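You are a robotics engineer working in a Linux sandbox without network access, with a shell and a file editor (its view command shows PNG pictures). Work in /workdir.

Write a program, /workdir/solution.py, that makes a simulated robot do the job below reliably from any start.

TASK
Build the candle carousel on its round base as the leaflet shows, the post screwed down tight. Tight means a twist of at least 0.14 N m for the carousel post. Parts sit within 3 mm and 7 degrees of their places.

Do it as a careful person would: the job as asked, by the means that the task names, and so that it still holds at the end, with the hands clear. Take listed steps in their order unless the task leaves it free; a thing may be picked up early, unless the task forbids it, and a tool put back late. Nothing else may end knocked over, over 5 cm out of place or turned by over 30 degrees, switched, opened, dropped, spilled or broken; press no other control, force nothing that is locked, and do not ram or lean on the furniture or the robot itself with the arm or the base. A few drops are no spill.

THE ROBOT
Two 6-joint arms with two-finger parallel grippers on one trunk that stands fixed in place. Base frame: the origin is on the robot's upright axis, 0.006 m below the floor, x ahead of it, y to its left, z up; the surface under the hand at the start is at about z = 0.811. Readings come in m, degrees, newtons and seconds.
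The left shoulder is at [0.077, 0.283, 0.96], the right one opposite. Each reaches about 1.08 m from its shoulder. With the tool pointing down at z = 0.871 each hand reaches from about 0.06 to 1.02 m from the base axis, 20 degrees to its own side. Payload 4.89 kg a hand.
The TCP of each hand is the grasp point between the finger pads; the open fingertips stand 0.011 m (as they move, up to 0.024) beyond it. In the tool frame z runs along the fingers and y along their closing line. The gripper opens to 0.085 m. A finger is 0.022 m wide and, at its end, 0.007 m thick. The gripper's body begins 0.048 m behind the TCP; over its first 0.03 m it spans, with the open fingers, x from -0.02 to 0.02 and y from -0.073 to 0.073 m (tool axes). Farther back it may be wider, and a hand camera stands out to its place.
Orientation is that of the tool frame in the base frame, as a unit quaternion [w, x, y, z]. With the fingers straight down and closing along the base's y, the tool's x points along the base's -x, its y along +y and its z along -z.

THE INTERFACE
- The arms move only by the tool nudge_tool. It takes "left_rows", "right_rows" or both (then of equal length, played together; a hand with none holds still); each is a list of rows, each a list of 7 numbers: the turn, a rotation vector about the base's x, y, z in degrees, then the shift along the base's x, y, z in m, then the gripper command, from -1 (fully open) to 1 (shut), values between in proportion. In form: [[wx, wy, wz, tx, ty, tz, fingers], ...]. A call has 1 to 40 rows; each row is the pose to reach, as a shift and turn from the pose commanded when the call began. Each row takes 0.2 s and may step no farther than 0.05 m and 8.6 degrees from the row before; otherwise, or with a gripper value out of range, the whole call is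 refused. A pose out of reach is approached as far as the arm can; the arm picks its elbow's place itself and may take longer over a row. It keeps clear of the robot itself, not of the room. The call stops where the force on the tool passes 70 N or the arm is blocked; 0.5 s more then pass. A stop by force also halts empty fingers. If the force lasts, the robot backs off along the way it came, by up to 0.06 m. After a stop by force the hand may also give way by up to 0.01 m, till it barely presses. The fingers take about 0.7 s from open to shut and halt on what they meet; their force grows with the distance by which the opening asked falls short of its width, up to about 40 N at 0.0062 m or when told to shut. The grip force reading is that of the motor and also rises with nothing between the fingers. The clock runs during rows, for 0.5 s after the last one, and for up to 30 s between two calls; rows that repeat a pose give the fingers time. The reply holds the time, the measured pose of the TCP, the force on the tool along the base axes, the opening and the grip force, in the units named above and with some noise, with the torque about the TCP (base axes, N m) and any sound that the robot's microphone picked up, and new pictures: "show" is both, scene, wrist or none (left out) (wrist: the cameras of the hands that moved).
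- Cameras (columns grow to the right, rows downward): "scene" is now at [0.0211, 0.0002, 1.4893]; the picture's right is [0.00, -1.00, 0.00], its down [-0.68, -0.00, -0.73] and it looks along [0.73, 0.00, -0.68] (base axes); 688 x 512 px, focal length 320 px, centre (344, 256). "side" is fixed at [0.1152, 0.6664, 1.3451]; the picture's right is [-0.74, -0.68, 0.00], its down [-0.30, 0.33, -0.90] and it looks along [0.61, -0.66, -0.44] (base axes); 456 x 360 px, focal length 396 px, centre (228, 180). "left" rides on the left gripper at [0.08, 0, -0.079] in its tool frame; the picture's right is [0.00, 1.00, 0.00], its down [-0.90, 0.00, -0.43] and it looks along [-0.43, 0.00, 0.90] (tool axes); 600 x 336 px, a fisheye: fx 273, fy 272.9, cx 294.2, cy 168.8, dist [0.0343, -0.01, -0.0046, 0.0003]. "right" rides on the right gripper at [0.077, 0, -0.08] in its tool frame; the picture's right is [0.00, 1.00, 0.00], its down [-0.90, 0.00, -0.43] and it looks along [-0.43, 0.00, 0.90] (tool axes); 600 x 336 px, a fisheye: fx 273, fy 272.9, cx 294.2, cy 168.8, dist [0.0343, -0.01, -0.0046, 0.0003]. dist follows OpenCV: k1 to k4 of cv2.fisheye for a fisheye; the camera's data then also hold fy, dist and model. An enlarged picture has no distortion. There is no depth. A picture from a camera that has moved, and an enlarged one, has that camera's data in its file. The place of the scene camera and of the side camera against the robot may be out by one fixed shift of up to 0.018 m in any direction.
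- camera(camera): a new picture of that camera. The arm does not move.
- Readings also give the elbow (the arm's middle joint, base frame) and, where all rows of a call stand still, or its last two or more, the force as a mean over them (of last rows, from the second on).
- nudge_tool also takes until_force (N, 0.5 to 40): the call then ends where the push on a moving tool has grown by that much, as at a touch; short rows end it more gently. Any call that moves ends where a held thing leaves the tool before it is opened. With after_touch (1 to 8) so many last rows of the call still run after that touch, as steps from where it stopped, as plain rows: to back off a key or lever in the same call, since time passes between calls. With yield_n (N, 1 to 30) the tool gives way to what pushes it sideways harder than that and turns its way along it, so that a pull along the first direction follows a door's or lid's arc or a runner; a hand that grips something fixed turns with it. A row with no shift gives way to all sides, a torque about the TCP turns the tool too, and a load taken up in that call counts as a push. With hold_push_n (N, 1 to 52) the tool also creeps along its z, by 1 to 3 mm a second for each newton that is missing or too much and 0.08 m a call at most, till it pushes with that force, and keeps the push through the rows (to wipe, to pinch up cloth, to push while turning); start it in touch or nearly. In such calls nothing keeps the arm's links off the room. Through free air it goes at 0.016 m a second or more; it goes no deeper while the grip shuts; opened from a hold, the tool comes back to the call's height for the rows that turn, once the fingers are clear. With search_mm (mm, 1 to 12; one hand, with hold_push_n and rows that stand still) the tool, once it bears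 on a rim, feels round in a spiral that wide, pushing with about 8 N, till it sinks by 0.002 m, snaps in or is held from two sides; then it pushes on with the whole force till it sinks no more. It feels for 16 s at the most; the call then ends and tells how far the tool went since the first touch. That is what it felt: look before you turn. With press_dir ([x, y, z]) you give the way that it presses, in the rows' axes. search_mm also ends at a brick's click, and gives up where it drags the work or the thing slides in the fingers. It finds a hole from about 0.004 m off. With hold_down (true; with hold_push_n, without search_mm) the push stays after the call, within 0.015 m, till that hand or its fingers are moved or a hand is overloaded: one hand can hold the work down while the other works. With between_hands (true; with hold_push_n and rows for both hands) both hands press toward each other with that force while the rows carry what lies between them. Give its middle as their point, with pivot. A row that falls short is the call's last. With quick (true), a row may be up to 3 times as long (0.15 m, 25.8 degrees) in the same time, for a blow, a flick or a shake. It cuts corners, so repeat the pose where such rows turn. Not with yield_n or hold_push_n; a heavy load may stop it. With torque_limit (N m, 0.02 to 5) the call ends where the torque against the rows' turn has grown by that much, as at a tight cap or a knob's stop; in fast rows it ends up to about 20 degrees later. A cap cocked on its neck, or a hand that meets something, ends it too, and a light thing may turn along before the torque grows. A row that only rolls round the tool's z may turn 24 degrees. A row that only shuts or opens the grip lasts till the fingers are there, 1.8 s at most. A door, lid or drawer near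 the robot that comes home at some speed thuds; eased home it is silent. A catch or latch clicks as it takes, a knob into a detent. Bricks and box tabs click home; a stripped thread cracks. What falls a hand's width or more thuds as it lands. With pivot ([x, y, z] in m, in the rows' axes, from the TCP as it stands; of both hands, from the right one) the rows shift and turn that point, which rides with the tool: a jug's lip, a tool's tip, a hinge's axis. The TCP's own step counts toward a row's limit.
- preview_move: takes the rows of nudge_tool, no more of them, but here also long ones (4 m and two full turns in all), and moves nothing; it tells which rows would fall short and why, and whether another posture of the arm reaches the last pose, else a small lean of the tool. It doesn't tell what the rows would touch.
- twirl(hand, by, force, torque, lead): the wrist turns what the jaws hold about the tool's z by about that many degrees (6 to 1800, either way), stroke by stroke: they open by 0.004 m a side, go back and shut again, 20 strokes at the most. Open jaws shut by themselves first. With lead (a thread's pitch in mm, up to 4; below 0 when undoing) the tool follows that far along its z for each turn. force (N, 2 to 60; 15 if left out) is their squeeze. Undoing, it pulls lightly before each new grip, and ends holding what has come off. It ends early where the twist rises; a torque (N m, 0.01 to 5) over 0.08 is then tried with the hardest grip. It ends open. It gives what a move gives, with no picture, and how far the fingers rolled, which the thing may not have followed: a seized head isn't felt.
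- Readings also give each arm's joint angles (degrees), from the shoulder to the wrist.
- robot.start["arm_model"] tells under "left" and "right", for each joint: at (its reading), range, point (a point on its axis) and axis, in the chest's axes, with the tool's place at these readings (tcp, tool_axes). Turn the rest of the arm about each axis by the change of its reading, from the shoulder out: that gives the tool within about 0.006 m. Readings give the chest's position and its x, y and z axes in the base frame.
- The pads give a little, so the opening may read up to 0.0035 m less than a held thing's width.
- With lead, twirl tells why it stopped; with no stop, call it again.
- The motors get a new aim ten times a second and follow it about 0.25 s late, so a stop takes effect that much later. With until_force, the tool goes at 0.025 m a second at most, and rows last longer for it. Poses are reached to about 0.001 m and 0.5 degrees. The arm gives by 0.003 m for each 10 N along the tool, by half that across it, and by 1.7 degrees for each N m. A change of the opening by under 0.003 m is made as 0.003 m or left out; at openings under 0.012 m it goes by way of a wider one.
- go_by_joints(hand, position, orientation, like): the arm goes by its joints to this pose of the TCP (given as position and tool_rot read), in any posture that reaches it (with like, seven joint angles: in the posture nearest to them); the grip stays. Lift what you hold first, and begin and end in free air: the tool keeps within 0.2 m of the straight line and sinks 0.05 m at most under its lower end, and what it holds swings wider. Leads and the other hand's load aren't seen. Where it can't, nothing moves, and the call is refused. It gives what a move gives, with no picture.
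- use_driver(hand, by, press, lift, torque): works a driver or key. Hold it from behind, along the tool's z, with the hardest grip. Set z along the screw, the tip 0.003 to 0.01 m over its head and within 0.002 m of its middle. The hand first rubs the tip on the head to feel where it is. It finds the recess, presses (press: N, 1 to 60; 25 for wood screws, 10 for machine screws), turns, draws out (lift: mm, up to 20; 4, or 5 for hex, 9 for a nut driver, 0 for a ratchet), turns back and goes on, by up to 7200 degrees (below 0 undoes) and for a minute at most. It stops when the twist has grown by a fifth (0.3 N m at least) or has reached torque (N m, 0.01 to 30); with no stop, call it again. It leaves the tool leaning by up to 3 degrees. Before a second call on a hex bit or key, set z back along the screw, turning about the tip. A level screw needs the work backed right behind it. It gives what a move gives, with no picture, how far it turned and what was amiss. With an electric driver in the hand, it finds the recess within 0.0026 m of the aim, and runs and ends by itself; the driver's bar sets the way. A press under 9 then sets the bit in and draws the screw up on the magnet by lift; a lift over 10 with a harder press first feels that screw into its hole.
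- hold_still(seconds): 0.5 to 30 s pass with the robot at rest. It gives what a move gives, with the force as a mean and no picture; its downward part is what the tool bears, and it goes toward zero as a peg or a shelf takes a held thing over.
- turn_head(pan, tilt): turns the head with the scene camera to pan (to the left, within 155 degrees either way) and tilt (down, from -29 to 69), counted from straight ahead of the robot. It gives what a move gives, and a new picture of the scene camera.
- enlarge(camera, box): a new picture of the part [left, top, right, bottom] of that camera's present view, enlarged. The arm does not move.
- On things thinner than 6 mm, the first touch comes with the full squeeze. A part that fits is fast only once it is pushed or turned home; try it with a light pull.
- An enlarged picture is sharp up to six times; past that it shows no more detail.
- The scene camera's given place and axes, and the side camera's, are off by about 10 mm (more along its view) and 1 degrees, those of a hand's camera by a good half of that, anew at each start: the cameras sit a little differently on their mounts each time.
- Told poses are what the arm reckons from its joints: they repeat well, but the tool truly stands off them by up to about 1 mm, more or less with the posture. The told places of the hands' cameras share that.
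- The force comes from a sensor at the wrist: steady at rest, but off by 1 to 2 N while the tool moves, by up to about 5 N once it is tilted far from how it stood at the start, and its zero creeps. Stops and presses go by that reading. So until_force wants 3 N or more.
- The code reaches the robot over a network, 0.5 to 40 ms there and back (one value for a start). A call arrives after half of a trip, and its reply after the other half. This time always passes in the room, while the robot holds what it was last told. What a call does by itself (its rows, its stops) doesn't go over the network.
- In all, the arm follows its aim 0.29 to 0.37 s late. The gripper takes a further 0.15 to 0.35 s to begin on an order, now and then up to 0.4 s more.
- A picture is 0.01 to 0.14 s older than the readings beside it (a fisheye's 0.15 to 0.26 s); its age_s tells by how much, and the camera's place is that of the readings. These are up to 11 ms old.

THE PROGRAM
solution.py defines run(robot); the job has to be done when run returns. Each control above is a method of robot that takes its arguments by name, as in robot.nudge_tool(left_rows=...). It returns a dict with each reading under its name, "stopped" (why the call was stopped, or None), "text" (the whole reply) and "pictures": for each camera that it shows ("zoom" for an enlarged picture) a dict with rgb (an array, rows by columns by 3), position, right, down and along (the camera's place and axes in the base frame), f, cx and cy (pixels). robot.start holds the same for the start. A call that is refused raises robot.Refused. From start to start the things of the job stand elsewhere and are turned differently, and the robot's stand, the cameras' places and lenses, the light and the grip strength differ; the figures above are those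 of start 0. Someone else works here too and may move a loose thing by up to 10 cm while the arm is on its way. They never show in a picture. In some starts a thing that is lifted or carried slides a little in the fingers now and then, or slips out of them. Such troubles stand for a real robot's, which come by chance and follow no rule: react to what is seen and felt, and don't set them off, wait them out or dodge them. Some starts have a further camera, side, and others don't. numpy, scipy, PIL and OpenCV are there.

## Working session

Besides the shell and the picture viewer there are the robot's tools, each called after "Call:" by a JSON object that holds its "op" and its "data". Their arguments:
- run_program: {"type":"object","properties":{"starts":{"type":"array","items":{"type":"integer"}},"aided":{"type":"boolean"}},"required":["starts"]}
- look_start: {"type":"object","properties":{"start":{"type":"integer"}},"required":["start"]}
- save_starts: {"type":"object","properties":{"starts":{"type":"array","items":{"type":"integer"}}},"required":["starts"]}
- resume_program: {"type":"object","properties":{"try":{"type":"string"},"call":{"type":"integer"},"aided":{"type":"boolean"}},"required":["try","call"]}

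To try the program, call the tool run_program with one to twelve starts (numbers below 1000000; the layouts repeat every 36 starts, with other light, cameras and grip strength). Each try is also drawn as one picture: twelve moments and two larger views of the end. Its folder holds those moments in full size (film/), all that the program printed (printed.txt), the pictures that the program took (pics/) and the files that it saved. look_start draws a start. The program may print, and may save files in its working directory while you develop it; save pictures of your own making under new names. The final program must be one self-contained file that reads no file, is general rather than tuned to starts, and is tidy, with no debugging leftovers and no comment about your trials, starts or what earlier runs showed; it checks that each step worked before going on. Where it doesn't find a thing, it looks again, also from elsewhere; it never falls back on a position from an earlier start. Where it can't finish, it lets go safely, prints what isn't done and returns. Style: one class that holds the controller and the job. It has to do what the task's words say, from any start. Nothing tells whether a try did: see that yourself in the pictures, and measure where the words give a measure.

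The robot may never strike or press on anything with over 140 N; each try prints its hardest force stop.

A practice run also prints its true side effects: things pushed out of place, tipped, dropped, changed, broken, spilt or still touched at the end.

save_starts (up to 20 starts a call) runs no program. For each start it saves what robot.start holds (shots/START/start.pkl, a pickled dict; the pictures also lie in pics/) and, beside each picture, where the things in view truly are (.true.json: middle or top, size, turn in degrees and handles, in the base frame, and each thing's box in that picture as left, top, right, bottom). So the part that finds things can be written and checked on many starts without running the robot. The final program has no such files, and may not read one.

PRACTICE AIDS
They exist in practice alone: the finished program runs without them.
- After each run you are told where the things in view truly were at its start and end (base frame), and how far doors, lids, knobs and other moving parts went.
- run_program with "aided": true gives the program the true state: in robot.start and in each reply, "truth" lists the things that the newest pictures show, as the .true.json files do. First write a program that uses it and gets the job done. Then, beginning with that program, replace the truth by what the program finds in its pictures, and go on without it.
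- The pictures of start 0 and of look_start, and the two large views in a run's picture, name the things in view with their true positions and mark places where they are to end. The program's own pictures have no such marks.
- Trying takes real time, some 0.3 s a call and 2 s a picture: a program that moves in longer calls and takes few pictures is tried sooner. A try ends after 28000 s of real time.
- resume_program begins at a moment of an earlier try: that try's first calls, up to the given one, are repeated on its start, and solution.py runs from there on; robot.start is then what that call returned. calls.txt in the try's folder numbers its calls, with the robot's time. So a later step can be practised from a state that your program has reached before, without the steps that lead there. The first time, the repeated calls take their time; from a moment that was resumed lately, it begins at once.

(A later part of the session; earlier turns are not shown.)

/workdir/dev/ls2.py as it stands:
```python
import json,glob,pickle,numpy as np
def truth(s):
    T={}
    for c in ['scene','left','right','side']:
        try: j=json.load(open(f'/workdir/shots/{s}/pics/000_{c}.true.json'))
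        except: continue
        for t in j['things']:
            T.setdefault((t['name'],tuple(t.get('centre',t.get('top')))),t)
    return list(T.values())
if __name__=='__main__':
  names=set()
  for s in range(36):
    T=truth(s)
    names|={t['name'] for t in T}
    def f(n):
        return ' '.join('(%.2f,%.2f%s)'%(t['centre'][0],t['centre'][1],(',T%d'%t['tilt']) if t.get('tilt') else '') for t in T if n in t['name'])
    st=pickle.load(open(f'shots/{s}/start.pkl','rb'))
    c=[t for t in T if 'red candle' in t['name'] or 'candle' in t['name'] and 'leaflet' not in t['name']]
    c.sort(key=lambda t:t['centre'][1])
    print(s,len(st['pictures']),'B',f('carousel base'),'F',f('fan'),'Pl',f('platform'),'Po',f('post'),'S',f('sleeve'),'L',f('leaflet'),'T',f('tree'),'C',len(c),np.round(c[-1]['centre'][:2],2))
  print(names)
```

```bash
cd /workdir && cat src/a_geom.py
```

```text
"""Builds the candle carousel in the leaflet's order: post, platform, trees, sleeve, candles, fan wheel.

Things are found and measured by fitting their outlines to enlarged pictures; the cameras are first calibrated
on the carousel's base. Grips and paths are chosen against a model of the arms and of all that was seen. Each part
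is lined up over its place by eye, lowered by touch, and looked at again once the hand has left it.

Poses are 4 x 4 matrices in the base frame. Lengths are in metres, except in the shape tables (millimetres).
"""
import functools
import itertools
from types import SimpleNamespace as Record

import cv2
import numpy as np
from scipy.optimize import least_squares
from scipy.spatial.transform import Rotation

MM = 0.001
DEG = np.pi / 180
UP = np.array([0.0, 0.0, 1.0])
HANDS = ('left', 'right')
OTHER = {'left': 'right', 'right': 'left'}
SIDE = {'left': 1, 'right': -1}
FULL_OPENING = 0.085


# ---------------------------------------------------------------------------------------------------- geometry

def length(vector):
    return float(np.linalg.norm(vector))


def unit(vectors):
    return vectors / (np.linalg.norm(vectors, axis=-1, keepdims=True) + 1e-12)


def wrap(angle, period=2 * np.pi):
    return (angle + period / 2) % period - period / 2


def bearing(vector):
    return np.arctan2(vector[1], vector[0])


def heading(angle):
    return np.array([np.cos(angle), np.sin(angle), 0.0])


def angle_between(a, b):
    return float(np.arccos(np.clip(a @ b, -1, 1)))


def frame(position=(0, 0, 0), turn=(0, 0, 0)):
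    pose = np.eye(4)
    pose[:3, :3] = cv2.Rodrigues(np.array(turn, float))[0]
    pose[:3, 3] = position
    return pose


def frame_of_axes(position, axes):
    return frame(position, Rotation.from_matrix(np.transpose(axes)).as_rotvec())


def turn_of(pose):
    return Rotation.from_matrix(pose[:3, :3]).as_rotvec()


def inverse(pose):
    return np.linalg.inv(pose)


def apply(pose, points):
    return np.asarray(points) @ pose[:3, :3].T + pose[:3, 3]


def spin(angle):
    return frame(turn=angle * UP)


def rise(height):
    return frame(height * UP)


def swing(source, target):
    """The shortest turn from one direction to another, as a rotation vector."""
    return unit(np.cross(source, target)) * angle_between(source, target)


def tool_frame(azimuth, lean):
    """A tool pointing down with its camera toward the azimuth, and its back leaning that way by the angle."""
    return spin(azimuth) @ frame(turn=(0, lean, 0)) @ frame(turn=(np.pi, 0, 0))


def steps(reach, step):
    count = int(round(reach / step))
    return np.arange(-count, count + 1) * step


def lattice(*axes):
    return np.stack(np.meshgrid(*axes, indexing='ij'), -1).reshape(-1, len(axes))


def spread(span, spacing, least=1):
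    """Fractions that mark the middles of equal pieces of the span."""
    count = max(least, int(round(span / spacing)))
    return (np.arange(count) + 0.5) / count


# ------------------------------------------------------------------------------------------------------ shapes

def circle(radius, z, count, phase=0.0):
    return np.array([radius * heading(phase + 2 * np.pi * k / count) + z * UP for k in range(count)])


def turned(profile, rims=(), at=(0, 0)):
    """A solid of revolution: its (radius, height) profile from the bottom up, and the circles that show on it."""
    return Record(profile=profile, rims=rims, at=np.array([at[0], at[1], 0.0]))


def make_shape(solids=(), boxes=(), lines=(), plates=(), paint=None, symmetry=0, grain=7, envelope=()):
    """Tables for drawing and for clearance. Boxes are (low, high) corners, plates are flat polygons 2 mm thick,
    paint gives points that show each colour, and envelope is solids that only stand in for the plates' bulk."""
    cones, flanks, edges, skin = [], [], [], []
    for index, solid in enumerate([*solids, *envelope]):
        for (r0, z0), (r1, z1) in itertools.pairwise(solid.profile):
            slant = np.hypot(r1 - r0, z1 - z0)
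            for t in np.linspace(0, 1, 2 + int(slant / grain)):
                radius = r0 + t * (r1 - r0)
                skin.extend(solid.at + circle(radius, z0 + t * (z1 - z0), 4 + int(5 * radius / grain)))
            if z1 > z0:
                slope = (r1 - r0) / (z1 - z0)
                cones.append([*solid.at[:2], r0, z0, z1, slope / MM])
                if index < len(solids):
                    flanks.extend([*solid.at[:2], r0 + t * (r1 - r0), z0 + t * (z1 - z0), slope / MM]
                                  for t in spread(slant, 1.5 if slant < 50 else 2.5))
        for radius, z in solid.rims:
            for point in circle(radius, z, int(2 * np.pi * radius / (1.5 if radius < 30 else 3.5))):
                edges.append([solid.at + point, unit(np.cross(UP, point)), np.zeros(3)])
    for low, high in np.array(boxes, float):
        points = lattice(*(np.linspace(a, b, 2 + int((b - a) / grain)) for a, b in zip(low, high)))
        skin.extend(points[((points == low) | (points == high)).any(1)])
    strokes = [(a, b, np.zeros(3)) for a, b in np.array(lines, float)]
    for plate in plates:
        face = unit(np.cross(plate[1] - plate[0], plate[2] - plate[1]))
        strokes.extend((a, b, face) for a, b in itertools.pairwise(plate))
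    for a, b, face in strokes:
        edges.extend([a + t * (b - a), unit(b - a), face] for t in spread(length(b - a), grain / 2))
    skin = np.array(skin) * MM
    return Record(cones=np.reshape(cones, (-1, 6)) * MM, own_cones=len(cones) - len(envelope),
                  flanks=np.reshape(flanks, (-1, 5)) * MM, edges=np.reshape(edges, (-1, 3, 3)) * MM,
                  boxes=np.reshape(boxes, (-1, 2, 3)) * MM, skin=skin, low=skin.min(0), high=skin.max(0),
                  middle=(skin.min(0) + skin.max(0)) / 2 * (UP if solids else 1), symmetry=symmetry,
                  paint={colour: np.array(points, float) * MM for colour, points in (paint or {}).items()})


def on_axis(*heights):
    return [(0, 0, z) for z in heights]


def fan_blade(angle):
    across = np.cos(24.5 * DEG) * heading(angle + np.pi / 2) + np.sin(24.5 * DEG) * UP
    corners = [(18, -3.1), (69.7, -15.9), (75, -7.8), (75, 7.8), (69.7, 15.9), (18, 3.1)]
    return np.array([radius * heading(angle) + width * across + 11 * UP for radius, width in corners])


CUPS = circle(67, 24, 4, np.pi / 4)
PEGS = circle(31, 6, 3)
LEAFLET_FACE = [(0, -210, 2), (0, 210, 2), (150, 210, 265), (150, -210, 265), (0, -210, 2)]

SHAPES = {
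    'base': make_shape(
        [turned([(82, 0), (84.8, 3.8), (84.8, 16), (80.8, 24), (0, 24)], [(84.8, 3.8), (84.8, 16), (80.8, 24)]),
         turned([(2.8, 24), (2.8, 33)]),
         *(turned([(11.65, 24), (11.65, 40.5)], [(11.65, 24), (11.65, 40.5), (8.35, 40.5)], at) for at in CUPS)],
        paint={'pine': [*circle(30, 24, 4), *circle(68, 24, 4)]}, symmetry=4),
    'post': make_shape(
        [turned([(13.9, 0), (13.9, 26), (10, 30), (2.97, 30), (2.97, 183.8), (1.8, 185)],
                [(13.9, 0), (13.9, 26), (10, 30), (2.97, 183.8), (1.8, 185)])],
        paint={'walnut': on_axis(3, 8, 13), 'brass': on_axis(70, 100, 130, 160)}),
    'platform': make_shape(
        [turned([(45.9, 0), (45.9, 6), (9, 6), (9, 22)], [(45.9, 0), (45.9, 6), (9, 6), (9, 22), (3.35, 21.5)]),
         *(turned([(2.9, 6), (2.9, 15), (1.9, 16)], [(2.9, 6), (2.9, 15)], at) for at in PEGS)],
        paint={'white': [*circle(36, 6, 3, np.pi / 3), *circle(22, 6, 3, np.pi / 3), (0, 0, 8)]}, symmetry=3),
    'tree': make_shape(
        [turned([(10.85, 0), (10.85, 13.2), (13.4, 13.2), (13.4, 21.2), (8.5, 31.1), (11.45, 31.1), (5.5, 44.1),
                 (8, 44.1), (1.2, 60)], [(10.85, 0), (13.4, 13.2), (11.45, 31.1), (8, 44.1), (1.2, 60)])],
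        paint={'green': on_axis(20, 26, 33, 40, 47)}),
    'sleeve': make_shape(
        [turned([(8.45, 0), (8.45, 98)], [(8.45, 0), (8.45, 98), (3.45, 97.5)])],
        paint={'beech': on_axis(32, 45, 58, 71, 84)}),
    'candle': make_shape(
        [turned([(7.9, 0), (7.9, 70), (2.6, 76.3)], [(7.9, 0.5), (7.9, 70), (2.6, 76.3)])],
        paint={'red': on_axis(30, 40, 50, 60, 68)}),
    'fan wheel': make_shape(
        [turned([(13.85, 16), (13.85, 19.2), (8.9, 22), (8.9, 35.3), (3.8, 40)], [(13.85, 19.2), (8.9, 35.3)])],
        plates=[fan_blade(k * np.pi / 4) for k in range(8)],
        envelope=[turned([(0, 0), (76, 0), (76, 18), (14, 18)])],
        paint={'pine': circle(58, 11, 8), 'walnut': on_axis(20, 26, 32)}, symmetry=8),
    'holder': make_shape([turned([(25, 0), (25, 24), (12, 24)])]),
    'leaflet': make_shape(
        boxes=[((x, -210, 1.77 * x), (193, 210, 1.77 * (x + 10))) for x in range(0, 150, 10)],
        lines=list(itertools.pairwise(LEAFLET_FACE)), grain=20,
        paint={'white': [(x, y, 1.77 * x) for x in (15, 60, 100) for y in (-190, -55, 55, 190)]}),
    'record player': make_shape(
        boxes=[((-25, -5, 0), (330, 200, 90)), ((20, 25, 90), (330, 200, 135))], grain=20,
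        lines=[((10, 0, 4), (300, 0, 4)), ((15, 12, 80), (300, 12, 80)), ((10, 15, 80), (10, 120, 80))],
        paint={'cream': [(x, 0, 45) for x in (30, 110, 190, 270)], 'slate': [(40, 26, 80), (130, 26, 80)]}),
    'phone': make_shape(
        boxes=[((-105, -100, 0), (105, 100, 75)), ((-35, -100, 75), (105, 100, 115))], grain=20,
        lines=[((-100, -85, 0), (-100, 85, 0)), ((-90, 95, 0), (90, 95, 0))],
        paint={'slate': [(-85, -70, 20), (-85, 0, 20), (-85, 70, 20), (0, 92, 20), (80, 92, 30), (70, 40, 70)]}),
}

# Each colour's middle and width in log(red / green), log(blue / green) and log(brightness).
COLOURS = {
    'pine': ((0.18, -0.36, 5.25), (0.09, 0.17, 0.45)),
    'beech': ((0.24, -0.52, 5.0), (0.11, 0.25, 0.5)),
    'brass': ((0.38, -1.1, 4.7), (0.25, 0.75, 0.7)),
    'walnut': ((0.5, -0.5, 4.15), (0.25, 0.5, 0.45)),
    'green': ((-0.9, -0.38, 4.6), (0.45, 0.25, 0.8)),
    'red': ((1.6, -0.2, 5.0), (0.5, 0.5, 0.6)),
    'white': ((-0.03, 0.0, 5.3), (0.1, 0.13, 0.45)),
    'cream': ((0.02, -0.22, 5.1), (0.1, 0.16, 0.5)),
    'slate': ((-0.12, 0.1, 3.7), (0.3, 0.3, 0.8)),
}


def body(kind, pose):
    return Record(kind=kind, shape=SHAPES[kind], pose=pose)


def moved(thing, pose):
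    return Record(**{**vars(thing), 'pose': pose})


def middle_of(thing):
    return apply(thing.pose, thing.shape.middle)


def skin_of(things):
    return np.vstack([apply(thing.pose, thing.shape.skin) for thing in things])


def gap_to(thing, points, limit):
    """The distance from the thing to the nearest of the points, up to the limit; negative inside it."""
    shape = thing.shape
    local = (points - thing.pose[:3, 3]) @ thing.pose[:3, :3]
    for axis in range(3):
        local = local[(local[:, axis] > shape.low[axis] - limit) & (local[:, axis] < shape.high[axis] + limit)]
    if not len(local):
        return limit
    x, y, r0, z0, z1, slope = shape.cones.T[:, :, None]
    radius = r0 + slope * (np.clip(local[:, 2], z0, z1) - z0)
    past_cones = np.stack([np.hypot(local[:, 0] - x, local[:, 1] - y) - radius,
                           np.maximum(z0 - local[:, 2], local[:, 2] - z1)], -1)
    past_boxes = np.maximum(shape.boxes[:, :1] - local, local - shape.boxes[:, 1:])
    return min((np.linalg.norm(np.maximum(past, 0), axis=-1) + np.minimum(past.max(-1), 0)).min(initial=limit)
               for past in (past_cones, past_boxes))


def screened(shape, points, eye, margin):
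    """Which points the shape, grown by the margin, hides from the eye. A margin below zero is for its own points."""
    ray = eye - points + 1e-12
    x, y, r0, z0, z1, slope = (shape.cones if margin > 0 else shape.cones[:shape.own_cones]).T[:, :, None]
    bottom, top = (z0 - margin / 3 - points[:, 2]) / ray[:, 2], (z1 + margin / 3 - points[:, 2]) / ray[:, 2]
    first, last = np.maximum(np.minimum(bottom, top), 0), np.minimum(np.maximum(bottom, top), 1)
    dx, dy = points[:, 0] - x, points[:, 1] - y
    radius, growth = r0 + margin + slope * (points[:, 2] - z0), slope * ray[:, 2]
    a = ray[:, 0] ** 2 + ray[:, 1] ** 2 - growth ** 2
    b = dx * ray[:, 0] + dy * ray[:, 1] - radius * growth
    t = np.stack([first, last, np.clip(-b / a, first, last)])
    in_cone = (last > first) & (a * t * t + 2 * b * t + dx * dx + dy * dy < radius ** 2).any(0)
    near, far = (shape.boxes[:, :1] - margin - points) / ray, (shape.boxes[:, 1:] + margin - points) / ray
    in_box = np.minimum(near, far).max(-1, initial=0) < np.maximum(near, far).min(-1, initial=1)
    return in_cone.any(0) | in_box.any(0)


def in_sight(points, eye, screens):
    seen = np.ones(len(points), bool)
    for screen in screens:
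        local = inverse(screen.pose)
        margin = {'link': 12 * MM, 'gripper': 3 * MM, 'fingers': 1.5 * MM}.get(screen.kind, 0.5 * MM)
        seen &= ~screened(screen.shape, apply(local, points), apply(local, eye), margin)
    return seen


def outline(thing, eye, screens=()):
    """Points and tangents, in the thing's own frame, of the edges that the eye sees of it."""
    shape, local_eye = thing.shape, apply(inverse(thing.pose), eye)
    middle, along, face = shape.edges.transpose(1, 0, 2)
    ray = local_eye - middle
    facing = np.sign((face * ray).sum(1) * (np.cross(along, face) * ray).sum(1))
    points, tangents = [middle - facing[:, None] * face], [along]
    x, y, radius, z, slope = shape.flanks.T
    cosine = (radius + slope * (local_eye[2] - z)) / np.hypot(local_eye[0] - x, local_eye[1] - y)
    shows = np.abs(cosine) < 1
    for side in (-1, 1):
        angle = np.arctan2(local_eye[1] - y, local_eye[0] - x) + side * np.arccos(np.clip(cosine, -1, 1))
        points.append(np.c_[x + radius * np.cos(angle), y + radius * np.sin(angle), z][shows])
        tangents.append(np.c_[slope * np.cos(angle), slope * np.sin(angle), np.ones_like(z)][shows])
    points, tangents = np.vstack(points), unit(np.vstack(tangents))
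    seen = ~screened(shape, points, local_eye, -0.15 * MM) if len(shape.cones) else np.ones(len(points), bool)
    seen[seen] = in_sight(apply(thing.pose, points[seen]), eye, screens)
    return points[seen], tangents[seen]


# ---------------------------------------------------------------------------------------------------- the arms

UPPER_ARM, FOREARM, WRIST_OFFSET, WRIST_LINK, TOOL_LENGTH = 0.425, 0.392, 0.134, 0.1, 0.2422


def shoulder_of(hand):
    return np.array([0.06, 0.42 * SIDE[hand], 0.96])


def fingertip(opening):
    """How far the fingertips stand beyond the TCP at this opening."""
    return np.sqrt(0.057 ** 2 - (opening / 2 - 0.0054) ** 2) - 0.0326


@functools.cache
def gripper_shapes(opening_mm):
    """The fingers, and the rest of the gripper with its camera, in the tool frame."""
    pad, tip = opening_mm / 2, fingertip(opening_mm * MM) / MM

    def pair(half_width, inner, outer, back, front):
        return [((-half_width, inner, back), (half_width, outer, front)),
                ((-half_width, -outer, back), (half_width, -inner, front))]

    fingers = pair(11, pad, pad + 7.5, tip - 38, tip) + pair(7.5, pad, pad + 13.5, tip - 40, tip - 6)
    links = (pair(13.5, pad, pad + 33, tip - 58, tip - 38) + pair(18, pad / 2 + 2, pad / 2 + 54, -50, tip - 56)
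             + pair(20, 0, 42, -100, -48) + pair(14, 42, 64 + pad / 5, -96, -48))
    fittings = [((-55, -22, -122), (-28, 22, -83)), ((62, -15, -118), (101, 15, -79)), ((35, -7, -129), (75, 7, -101))]
    return (make_shape(boxes=fingers, grain=12),
            make_shape([turned([(39, -200), (39, -97)])], boxes=links + fittings, grain=20))


@functools.cache
def link_shape(span_mm, radius_mm):
    return make_shape([turned([(0, -55), (radius_mm, -55), (radius_mm, span_mm + 55), (0, span_mm + 55)])], grain=25)


def posture(hand, tool):
    """The arm's joints for a tool pose, elbow up and well within their ranges, or None."""
    shoulder, along = shoulder_of(hand), tool[:3, 2]
    wrist = tool[:3, 3] - TOOL_LENGTH * along
    radius = length((wrist - shoulder)[:2])
    if radius < 0.25:
        return None
    yaw = bearing(wrist - shoulder) + SIDE[hand] * np.arcsin(WRIST_OFFSET / radius)
    ahead, across = heading(yaw), heading(yaw + np.pi / 2)
    roll = np.arctan2(-tool[:3, 0] @ across, tool[:3, 1] @ across)
    knuckle = wrist - WRIST_LINK * unit((along @ ahead) * UP - along[2] * ahead)
    out, height = (knuckle - shoulder) @ ahead, knuckle[2] - shoulder[2]
    span = np.hypot(out, height)
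    if abs(along @ across) > 0.92 or abs(roll) > 168 * DEG or out < 0.12 or not 0.22 < span < 0.808:
        return None
    pitch = np.arctan2(height, out) + np.arccos((span ** 2 + UPPER_ARM ** 2 - FOREARM ** 2) / (2 * span * UPPER_ARM))
    elbow = shoulder + UPPER_ARM * (np.cos(pitch) * ahead + np.sin(pitch) * UP)
    inward = -SIDE[hand] * WRIST_OFFSET * across
    links = [(shoulder + inward, elbow + inward, 60), (elbow, knuckle - inward, 48),
             (knuckle - inward, knuckle, 43), (knuckle, wrist, 43), (wrist, wrist + 0.01 * along, 43)]
    return Record(yaw=yaw, roll=roll, span=span, links=links)


def arm_bodies(joints, tool, opening):
    fingers, gripper = gripper_shapes(round(opening / MM))
    things = [Record(kind='fingers', shape=fingers, pose=tool), Record(kind='gripper', shape=gripper, pose=tool)]
    for a, b, radius in joints.links if joints else ():
        things.append(Record(kind='link', shape=link_shape(round(length(b - a) / MM), radius),
                             pose=frame(a, swing(UP, unit(b - a)))))
    return things


def between(hand, start, goal, step, turn_step):
    """Tool poses along the straight line to the goal, turning the way round that the last joint allows."""
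    def coordinates(tool):
        tilt = swing(UP, -tool[:3, 2])
        azimuth = bearing(frame(turn=-tilt)[:3, :3] @ tool[:3, 0])
        joints = posture(hand, tool)
        near = np.pi + (joints.yaw + joints.roll if joints else bearing(tool[:3, 3] - shoulder_of(hand)))
        return np.r_[tool[:3, 3], tilt, near + wrap(azimuth - near)]

    first, change = coordinates(start), coordinates(goal) - coordinates(start)
    count = int(np.ceil(max(length(change[:3]) / step, length(change[3:]) / turn_step, 1e-3)))
    path = first + np.linspace(0, 1, count + 1)[1:, None] * change
    return [frame(point[:3], point[3:6]) @ tool_frame(point[6], 0) for point in path]
```

```bash
cd /workdir && cat src/b_vision.py && cat dev/lib0.py && cat dev/t1.py
```

```text
# ------------------------------------------------------------------------------------------------------ vision

def told_pose(picture):
    return frame_of_axes(picture['position'], [picture['right'], picture['down'], picture['along']])


def make_view(picture, correction):
    """An undistorted picture with the corrected pose of its camera."""
    rgb = np.asarray(picture['rgb'], np.float32)
    return Record(rgb=rgb, tone=cv2.GaussianBlur(16 * np.sqrt(rgb + 8), (0, 0), 0.9), fields={},
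                  pose=told_pose(picture) @ correction, focal=picture['f'], size=np.array(rgb.shape[1::-1]),
                  centre=np.array([picture['cx'], picture['cy']]) - 0.5)


def project(view, points):
    """The points' pixels, and how many pixels a metre makes at each of them."""
    local = (points - view.pose[:3, 3]) @ view.pose[:3, :3]
    scale = view.focal / np.maximum(local[..., 2], 0.01)
    return local[..., :2] * scale[..., None] + view.centre, scale


def in_picture(view, pixels):
    return ((pixels > 2) & (pixels < view.size - 3)).all(-1)


def sample(image, pixels):
    """The image at the pixels; zero outside it."""
    flat = pixels.reshape(-1, 2).astype(np.float32)
    sheet = np.pad(flat, ((0, 1000 - len(flat) % 1000), (0, 0))).reshape(-1, 1000, 2)
    values = cv2.remap(image, sheet, None, cv2.INTER_LINEAR).reshape(-1, image.shape[2])
    return values[:len(flat)].reshape(*pixels.shape[:-1], image.shape[2])


def drawn(view, pose, points, tangents):
    """An outline in the picture: its points in the room, their pixels, normals and scales."""
    places = apply(pose, points)
    pixels, scale = project(view, places)
    along = unit(project(view, apply(pose, points + 1e-5 * tangents))[0] - pixels)
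    return places, pixels, along[:, ::-1] * (1, -1), scale


def edge_field(view, blur):
    """The picture's edges as doubled-angle vectors, whose length hardly depends on contrast."""
    blur = max(0.7, round(2 * blur) / 2)
    if blur not in view.fields:
        gx, gy = (cv2.Sobel(view.tone, -1, *order) / 4 for order in ((1, 0), (0, 1)))
        tensor = np.dstack([(gx * gx - gy * gy).sum(2), 2 * (gx * gy).sum(2), (gx * gx + gy * gy).sum(2)])
        tensor = cv2.GaussianBlur(tensor / (tensor[..., 2:] + 25 ** 2), (0, 0), blur) * np.hypot(1, blur / 1.5)
        view.fields[blur] = (1.3 * tensor[..., :2] / (tensor[..., 2:] + 0.3)).astype(np.float32)
    return view.fields[blur]


def edge_match(view, thing, shifts, step, edges):
    """For each shift of the thing, the summed agreement of its outline with the picture; and the points' number."""
    places, _, normals, scale = drawn(view, thing.pose, *edges)
    if not len(places):
        return np.zeros(len(shifts)), 0
    few = slice(None, None, 1 + len(places) // 160)
    x, y = normals[few].T
    found = sample(edge_field(view, 0.5 * step * scale.mean()), project(view, places[few] + shifts[:, None])[0])
    return (found[..., 0] * (x * x - y * y) + found[..., 1] * 2 * x * y).mean(1) * len(places), len(places)


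def colour_match(view, thing, shifts, screens=()):
    """For each shift of the thing, how well each of its painted points in sight shows its colour (0 to 1)."""
    matches = []
    for colour, points in thing.shape.paint.items():
        points = apply(thing.pose, points)
        points = points[in_sight(points, view.pose[:3, 3], screens)]
        pixels = project(view, points + shifts[:, None])[0]
        red, green, blue = np.moveaxis(np.log(sample(view.rgb, pixels) + 10), -1, 0)
        middle, width = COLOURS[colour]
        off = (np.stack([red - green, blue - green, np.maximum(np.maximum(red, green), blue)], -1) - middle) / width
        matches.append(in_picture(view, pixels) / (1 + ((off ** 2).sum(-1) / 2) ** 2))
    return np.hstack(matches)


def detect(views, kind, attitudes, spots, step, screens=()):
    """Likely poses of a thing, best first. Each attitude is tried with the thing's middle over each spot."""
    found = []
    for view in views:
        visible = spots[in_picture(view, project(view, spots)[0])]
        middle = Record(shape=Record(paint={c: np.zeros((1, 3)) for c in SHAPES[kind].paint}), pose=None)
        hopeful = {}
        for attitude in attitudes:
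            thing = body(kind, attitude)
            thing.pose = frame(-middle_of(thing) * (1, 1, 0)) @ attitude
            level = round(middle_of(thing)[2], 3)
            if level not in hopeful:
                shows = colour_match(view, moved(middle, rise(level)), visible).max(1)
                hopeful[level] = visible[shows > 0.15] if len(thing.shape.cones) else visible
            colour = colour_match(view, thing, hopeful[level]).mean(1)
            shifts, colour = hopeful[level][colour > 0.45], colour[colour > 0.45]
            tiles = np.floor(shifts[:, 0] / 0.12) * 100 + np.floor(shifts[:, 1] / 0.12)
            for tile in np.unique(tiles):
                here, tint = shifts[tiles == tile], colour[tiles == tile]
                guess = moved(thing, frame(here.mean(0)) @ thing.pose)
                match, count = edge_match(view, guess, here - here.mean(0), step, outline(guess, view.pose[:3, 3]))
                score = match / max(count, 1) * tint
                while score.max() > 0.15:
                    best = here[score.argmax()]
                    found.append(Record(**vars(body(kind, frame(best) @ thing.pose)), score=score.max()))
                    score[np.linalg.norm(here - best, axis=1) < 0.02] = 0
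    distinct = []
    for thing in sorted(found, key=lambda thing: -thing.score):
        eye, places = views[0].pose[:3, 3], np.vstack([apply(thing.pose, p) for p in thing.shape.paint.values()])
        if len(distinct) < 8 and in_sight(places, eye, [*distinct, *screens]).mean() > 0.55:
            distinct.append(thing)
    return distinct


def scan(views, things, poses, shifts, step, screens=()):
    """Moves things that are joined together to where they match best: the first takes one of the poses, shifted."""
    def moved_along(pose):
        return [moved(thing, pose @ inverse(things[0].pose) @ thing.pose) for thing in things]

    best, best_pose = -np.inf, None
    for pose in poses:
        group, total, count = moved_along(pose), np.zeros(len(shifts)), 30
        for view, thing in itertools.product(views, group):
            points, tangents = outline(thing, view.pose[:3, 3], [*screens, *(t for t in group if t is not thing)])
            shown = in_picture(view, project(view, apply(thing.pose, points))[0])
            match, number = edge_match(view, thing, shifts, step, (points[shown], tangents[shown]))
            total, count = total + match, count + number
        if total.max() / count > best:
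            best, best_pose = total.max() / count, frame(shifts[total.argmax()]) @ pose
    for thing, result in zip(things, moved_along(best_pose)):
        thing.pose = result.pose


def nearest_edges(view, pixels, normals, reach):
    """How far along each normal the likeliest edge lies, in pixels, and whether there is one."""
    offsets = np.arange(-int(reach) - 3, int(reach) + 4)
    line = pixels[:, None] + normals[:, None] * offsets[:, None]
    aside = normals[:, None, ::-1] * (1.5, -1.5)
    left, middle, right = (sample(view.tone, np.clip(line + k * aside, 0, view.size - 1)) for k in (-1, 0, 1))
    tone = (left + middle + right) / 3
    slope = np.linalg.norm(tone[:, 2:] - tone[:, :-2], axis=2)
    before, here, after = slope[:, :-2], slope[:, 1:-1], slope[:, 2:]
    peaks = (here >= before) & (here > after) & (here > 6) & (np.linalg.norm(right - left, axis=2)[:, 2:-2] < here)
    merit = peaks * here / (here + 25) * np.exp(-0.5 * (offsets[2:-2] / reach) ** 2)
    pick = np.arange(len(pixels)), merit.argmax(1)
    vertex = 0.5 * (before - after)[pick] / np.minimum((before - 2 * here + after)[pick], -1e-6)
    return offsets[2:-2][pick[1]] + np.clip(vertex, -1, 1), peaks.any(1)


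def freedom(across, along, tilt, turn=0.0):
    """How far a thing may be from its guessed pose, in its own axes: millimetres and degrees."""
    return np.array([across * MM, across * MM, along * MM, tilt * DEG, tilt * DEG, turn * DEG]) + 1e-6


def fit(views, groups, screens=(), reach=2 * MM, slack=0.0):
    """Refines poses on the edges in all views at once. A group is (things that move as one, their freedom); each
    camera may be off by the slack. Gives for each group the share of its outline that lies on an edge."""
    things = [thing for members, _ in groups for thing in members]
    sigma = np.concatenate([free for _, free in groups] + [np.full(3 * len(views), slack + 1e-6)])
    total = np.zeros(len(sigma))
    for stage, window in enumerate(np.r_[np.geomspace(reach, 0.5 * MM, 6), 0.4 * MM]):
        if stage % 3 == 0:
            traces = [(v, g, thing, outline(thing, view.pose[:3, 3], [*screens, *(t for t in things if t is not thing)]))
                      for v, view in enumerate(views) for g, (members, _) in enumerate(groups) for thing in members]
        rows, misses, noises = [np.zeros((0, len(sigma)))], [[]], [[]]
        hits, counts = np.zeros(len(groups)), np.zeros(len(groups))
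        for v, g, thing, edges in traces:
            view, camera = views[v], slice(6 * len(groups) + 3 * v, 6 * len(groups) + 3 * v + 3)
            trace = drawn(view, frame(total[camera]) @ thing.pose, *edges)
            places, pixels, normals, scale = (values[in_picture(view, trace[1])] for values in trace)
            if not len(places):
                continue
            pixel_reach = max(window * scale.mean(), 1.5)
            offsets, found = nearest_edges(view, pixels, normals, pixel_reach)
            pull = np.c_[normals, -(normals * (pixels - view.centre)).sum(1) / view.focal] @ view.pose[:3, :3].T
            lead = groups[g][0][0]
            row = np.zeros((len(places), len(sigma)))
            row[:, 6 * g:6 * g + 3] = pull @ lead.pose[:3, :3]
            row[:, 6 * g + 3:6 * g + 6] = np.cross(places - middle_of(lead), pull) @ lead.pose[:3, :3]
            row[:, camera] = pull
            rows.append(row[found])
            misses.append((offsets / scale)[found])
            noises.append((pixel_reach / scale)[found] / 3)
            hits[g] += (found & (np.abs(offsets) < max(0.3 * MM * scale.mean(), 1.0))).sum()
            counts[g] += len(places)
        rows, misses, noises = np.vstack(rows), np.concatenate(misses), np.concatenate(noises)
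        change = np.zeros(len(sigma))
        for _ in range(4):
            weight = 0.3 / (noises ** 2 + (misses - rows @ change) ** 2)
            change = np.linalg.solve(rows.T @ (rows * weight[:, None]) + np.diag(sigma ** -2),
                                     rows.T @ (weight * misses) - total / sigma ** 2)
        total += change
        for (members, _), step in zip(groups, change[:6 * len(groups)].reshape(-1, 6)):
            pivot = members[0].pose @ frame(members[0].shape.middle)
            for thing in members:
                thing.pose = pivot @ frame(step[:3], step[3:]) @ inverse(pivot) @ thing.pose
    return hits / (counts + 10)


def shows_colour(views, thing, screens=()):
    """How well the thing's colours show where it is thought to be; 0.5 if that is out of sight."""
    matches = np.hstack([colour_match(view, thing, np.zeros((1, 3)), screens)[0] for view in views])
    return (matches.sum() + 0.25) / (np.count_nonzero(matches) + 0.5)


def hand_eye(cameras, sightings):
    """The correction of a hand camera under which its sightings of one fixed thing agree.
    Gives the correction, the thing's pose and the largest disagreement that is left."""
    def unpack(x):
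        return frame(x[:3], x[3:6]), sightings[0] @ frame(x[6:9], x[9:])

    def errors(x):
        correction, pose = unpack(x)
        offsets = [inverse(pose) @ camera @ correction @ inverse(camera) @ seen
                   for camera, seen in zip(cameras, sightings)]
        return np.concatenate([np.r_[offset[:3, 3], 0.12 * turn_of(offset)] for offset in offsets] + [0.01 * x[:6]])

    result = least_squares(errors, np.zeros(12), x_scale=MM, gtol=1e-14)
    return *unpack(result.x), np.abs(result.fun).max()


import numpy as np, pickle, cv2
from scipy.spatial.transform import Rotation as Rot
def unit(v):
    v=np.asarray(v,float); return v/np.linalg.norm(v)
def rotv(v): return Rot.from_rotvec(v).as_matrix()
def tool(az,lean):
    """camera side points to azimuth az (deg); lean>0: body leans toward az (camera below)"""
    a=np.radians(az); l=np.radians(lean)
    u=np.array([np.cos(a),np.sin(a),0]); Z=np.array([0,0,1.])
    z=-np.cos(l)*Z-np.sin(l)*u
    x=np.cos(l)*u-np.sin(l)*Z
    return np.column_stack([x,np.cross(z,x),z])
class Bot:
    def __init__(s,robot):
        s.r=robot; s.st=robot.start; s.g={h:1-2*min(s.st[h+'_gripper_width'],0.085)/0.085 for h in('left','right')}
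        for h in s.g:
            if s.st[h+'_gripper_force']>10: s.g[h]=1
        s.log=[]
    def pose(s,h):
        q=s.st[h+'_tool_rot']; return np.array(s.st[h+'_position']),Rot.from_quat([*q[1:],q[0]]).as_matrix()
    def take(s,r):
        if 'left_position' in r: s.st=r
        return r
    def move(s,h,p=None,R=None,step=0.04,ang=8,hold=0,**kw):
        p0,R0=s.pose(h)
        d=np.zeros(3) if p is None else np.array(p)-p0
        w=np.zeros(3) if R is None else np.degrees(Rot.from_matrix(R@R0.T).as_rotvec())
        n=int(max(1,np.ceil(np.linalg.norm(d)/step),np.ceil(np.linalg.norm(w)/ang))); n=min(n,40-hold)
        rows=[[*(w*(i+1)/n),*(d*(i+1)/n),s.g[h]] for i in range(n)]
        rows+=[rows[-1]]*hold
        r=s.take(s.r.nudge_tool(**{h+'_rows':[[float(x) for x in q] for q in rows]},**kw))
        if r['stopped']: print('STOP',h,r['stopped'])
        return r
    def rel(s,h,d,**kw): return s.move(h,s.pose(h)[0]+d,None,**kw)
    def grip(s,h,w):
        s.g[h]=float(np.clip(1-2*w/0.085,-1,1))
        return s.take(s.r.nudge_tool(**{h+'_rows':[[0,0,0,0,0,0,s.g[h]]]*2}))
    def cam(s,c,tag=''):
        r=s.take(s.r.camera(camera=c)); p=r['pictures'][c]; s.keep(c,p,r,tag); s.last=r; return p
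    def zoom(s,c,box,tag=''):
        r=s.take(s.r.enlarge(camera=c,box=[int(b) for b in box])); p=r['pictures']['zoom']; s.keep(c,p,r,tag,box); s.last=r; return p
    def keep(s,c,p,r,tag,box=None):
        s.log.append(dict(cam=c,pic=p,tag=tag,box=box,truth=r.get('truth'),st={k:v for k,v in s.st.items() if k not in('pictures','text','truth')}))
    def save(s): pickle.dump(s.log,open('log.pkl','wb'))
    def show(s,h,tag=''):
        print(tag,'t',s.st['clock'],'p',s.st[h+'_position'],'F',s.st[h+'_wrist_force'],'T',s.st[h+'_torque'],'w',s.st[h+'_gripper_width'],s.st[h+'_gripper_force'],'q',s.st[h+'_joint angles'],s.st['stopped'])
def proj(pic,P):
    P=np.atleast_2d(P)-np.array(pic['position'])
    c=P@np.array([pic['right'],pic['down'],pic['along']]).T
    if pic.get('model')=='fisheye':
        r=np.hypot(c[:,0],c[:,1])+1e-12; th=np.arctan2(r,c[:,2]); k=pic['dist']
        td=th*(1+k[0]*th**2+k[1]*th**4+k[2]*th**6+k[3]*th**8)
        return np.c_[pic['f']*td*c[:,0]/r+pic['cx'],pic['fy']*td*c[:,1]/r+pic['cy']]
    return np.c_[pic['f']*c[:,0]/c[:,2]+pic['cx'],pic.get('fy',pic['f'])*c[:,1]/c[:,2]+pic['cy']]
def boxfor(pic,c,r):
    c=np.array(c); u=proj(pic,c)[0]; d=np.linalg.norm(c-pic['position']); k=pic['f']*r/d
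    H,W=pic['rgb'].shape[:2]
    return [max(0,u[0]-k),max(0,u[1]-k),min(W,u[0]+k),min(H,u[1]+k)]
import sys,glob,pickle,time; sys.path.insert(0,'/workdir/dev')
exec(open('/workdir/src/a_geom.py').read()+open('/workdir/src/b_vision.py').read())
from ls2 import truth
def overlay(view,things,screens=(),im=None):
    im=view.rgb.astype(np.uint8).copy() if im is None else im
    for t in things:
        for q in drawn(view,t.pose,*outline(t,view.pose[:3,3],screens))[1]: cv2.circle(im,tuple(np.int32(np.round(np.clip(q,-99,2000)*8))),5,(0,255,255),-1,cv2.LINE_AA,3)
    return im
names={'base':'carousel base','fan wheel':'carousel fan wheel','platform':'carousel platform','post':'carousel post','sleeve':'carousel sleeve','candle':'short red candle','tree':'toy fir tree','leaflet':'candle carousel leaflet','phone':'handset','record player':'tonearm'}
ims=[]
for d in sorted(glob.glob('/workdir/runs/007*')):
    L=pickle.load(open(d+'/log.pkl','rb')); T=truth(int(d.split('start')[1]))
    views=[make_view(e['pic'],np.eye(4)) for e in L[1:]]; got=[]; line=d[-7:]
    for kind,n,step in(('base',1,4),('leaflet',1,8),('record player',1,8),('phone',1,8),('fan wheel',1,3),('platform',1,3),('tree',3,2),('candle',4,2),('sleeve',1,2),('post',1,2)):
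        t0=time.time(); step*=MM
        spots=lattice(np.arange(0.38,1.05,step),np.arange(-0.7,0.85,step),[0.811]); sh=SHAPES[kind]
        if sh.symmetry: att=[spin(a) for a in np.arange(0,2*np.pi/sh.symmetry,1.5*step/sh.high[0])]
        elif len(sh.boxes): att=[spin(a) for a in steps(30*DEG,3*DEG)]
        else: att=[rise(6*MM*(kind in('candle','sleeve')))]
        if kind=='tree': att+=[spin(a)@frame((0,0,h),(0,t*DEG,0)) for a in np.arange(0,360,15)*DEG for t,h in((102,.0175),(75,.0105))]
        F=detect(views,kind,att,spots,step,[g for g in got if len(g.shape.cones) or g.kind=='leaflet']); got+=F[:n]
        tr=[t['centre'] for t in T if t['name']==names[kind]] or [[0,0,0]]
        line+=f' |{kind[:4]} {time.time()-t0:.1f}s '+' '.join(f"{f.score:.2f}/{min(length((middle_of(f)-c)[:2]) for c in tr)*1000:.0f}" for f in F[:n+1])
    print(line)
    ims+=[overlay(v,got) for v in views]
cv2.imwrite('/workdir/dev/a.png',np.vstack([np.hstack(ims[i:i+2]) for i in(0,2)])[:,:,::-1])
```

View /workdir/start0/pics/000_scene.png

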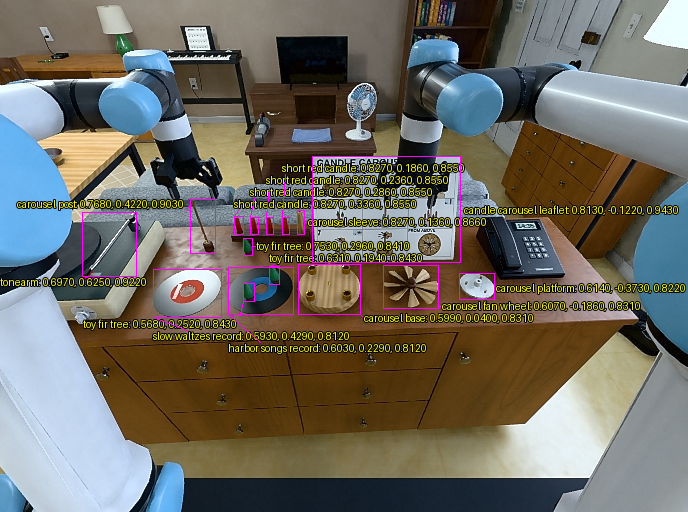

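```bash
cd /workdir && cat dev/ls2.py | head -20; python -c "
import sys; sys.path.insert(0,'dev')
from ls2 import truth
for t in truth(0): print({k:v for k,v in t.items() if k!='box'})
" | cut -c1-330; ls runs; cat dev/e4.py
```

```text
import json,glob,pickle,numpy as np
def truth(s):
    T={}
    for c in ['scene','left','right','side']:
        try: j=json.load(open(f'/workdir/shots/{s}/pics/000_{c}.true.json'))
        except: continue
        for t in j['things']:
            T.setdefault((t['name'],tuple(t.get('centre',t.get('top')))),t)
    return list(T.values())
if __name__=='__main__':
  names=set()
  for s in range(36):
    T=truth(s)
    names|={t['name'] for t in T}
    def f(n):
        return ' '.join('(%.2f,%.2f%s)'%(t['centre'][0],t['centre'][1],(',T%d'%t['tilt']) if t.get('tilt') else '') for t in T if n in t['name'])
    st=pickle.load(open(f'shots/{s}/start.pkl','rb'))
    c=[t for t in T if 'red candle' in t['name'] or 'candle' in t['name'] and 'leaflet' not in t['name']]
    c.sort(key=lambda t:t['centre'][1])
    print(s,len(st['pictures']),'B',f('carousel base'),'F',f('fan'),'Pl',f('platform'),'Po',f('post'),'S',f('sleeve'),'L',f('leaflet'),'T',f('tree'),'C',len(c),np.round(c[-1]['centre'][:2],2))
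{'name': 'carousel base', 'centre': [0.599, 0.04, 0.831], 'size': [0.17, 0.17, 0.041], 'yaw': -179.0, 'tilt': 0, 'foot_top_z': [0.811, 0.852]}
{'name': 'carousel platform', 'centre': [0.614, -0.373, 0.822], 'size': [0.092, 0.092, 0.022], 'yaw': 175.0, 'tilt': 0, 'foot_top_z': [0.811, 0.833]}
{'name': 'toy fir tree', 'centre': [0.568, 0.252, 0.843], 'size': [0.027, 0.027, 0.06], 'yaw': 154.0, 'tilt': 0, 'foot_top_z': [0.813, 0.873]}
{'name': 'toy fir tree', 'centre': [0.631, 0.194, 0.843], 'size': [0.027, 0.027, 0.06], 'yaw': -139.0, 'tilt': 0, 'foot_top_z': [0.813, 0.873]}
{'name': 'toy fir tree', 'centre': [0.753, 0.296, 0.841], 'size': [0.027, 0.027, 0.06], 'yaw': -76.0, 'tilt': 0, 'foot_top_z': [0.811, 0.871]}
{'name': 'carousel sleeve', 'centre': [0.827, 0.136, 0.866], 'size': [0.017, 0.016, 0.098], 'yaw': -90.0, 'tilt': 0, 'foot_top_z': [0.817, 0.915]}
{'name': 'carousel fan wheel', 'centre': [0.607, -0.186, 0.831], 'size': [0.15, 0.15, 0.04], 'yaw': -93.0, 'tilt': 0, 'foot_top_z': [0.811, 0.851]}
{'name': 'short red candle', 'centre': [0.827, 0.336, 0.855], 'size': [0.016, 0.016, 0.076], 'yaw': -90.0, 'tilt': 0, 'foot_top_z': [0.817, 0.893]}
{'name': 'short red candle', 'centre': [0.827, 0.286, 0.855], 'size': [0.016, 0.016, 0.076], 'yaw': -90.0, 'tilt': 0, 'foot_top_z': [0.817, 0.893]}
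{'name': 'short red candle', 'centre': [0.827, 0.236, 0.855], 'size': [0.016, 0.016, 0.076], 'yaw': -90.0, 'tilt': 0, 'foot_top_z': [0.817, 0.893]}
{'name': 'short red candle', 'centre': [0.827, 0.186, 0.855], 'size': [0.016, 0.016, 0.076], 'yaw': -90.0, 'tilt': 0, 'foot_top_z': [0.817, 0.893]}
{'name': 'carousel post', 'centre': [0.768, 0.422, 0.903], 'size': [0.028, 0.028, 0.185], 'yaw': -72.0, 'tilt': 0, 'foot_top_z': [0.811, 0.996]}
{'name': 'slow waltzes record', 'centre': [0.593, 0.429, 0.812], 'size': [0.175, 0.171, 0.002], 'yaw': 3.0, 'tilt': 0, 'foot_top_z': [0.811, 0.813]}
{'name': 'candle carousel leaflet', 'centre': [0.813, -0.122, 0.943], 'size': [0.42, 0.193, 0.265], 'yaw': -89.0, 'tilt': 0, 'foot_top_z': [0.811, 1.076]}
{'name': 'harbor songs record', 'centre': [0.603, 0.229, 0.812], 'size': [0.175, 0.171, 0.002], 'yaw': 33.0, 'tilt': 0, 'foot_top_z': [0.811, 0.813]}
{'name': 'tonearm', 'centre': [0.697, 0.625, 0.922], 'handles': [[0.623, 0.621, 0.923]], 'moves': 'turns', 'axis': [0.0, 0.0, -1.0], 'pivot': [0.778, 0.628, 0.921], 'now': 0.0, 'shut_open': [0.0, 39.0]}
003_start0
004_start0
005_start0
006_start0
007_start13
007_start14
007_start16
007_start19
007_start2
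007_start3
007_start33
007_start6
def run(robot):
    b=Bot(robot)
    for h,s in(('left',1),('right',-1)):
        b.move(h,b.pose(h)[0]*[1,1,0]+[-0.03,0,1.18]); b.move(h,[0.40,0.45*s,1.2])
    sc=b.cam('scene','wide')
    P=np.array([[x,y,z] for x,z in((0.43,0.81),(1.02,0.81),(1.02,1.09)) for y in(-0.58,0.68)])
    u=proj(sc,P); lo=np.clip(u.min(0),0,[688,512]); hi=np.clip(u.max(0),0,[688,512]); m=(lo[0]+hi[0])/2
    b.zoom('scene',[lo[0],lo[1],m+2,hi[1]],'a'); b.zoom('scene',[m-2,lo[1],hi[0],hi[1]],'b')
    b.save()
```

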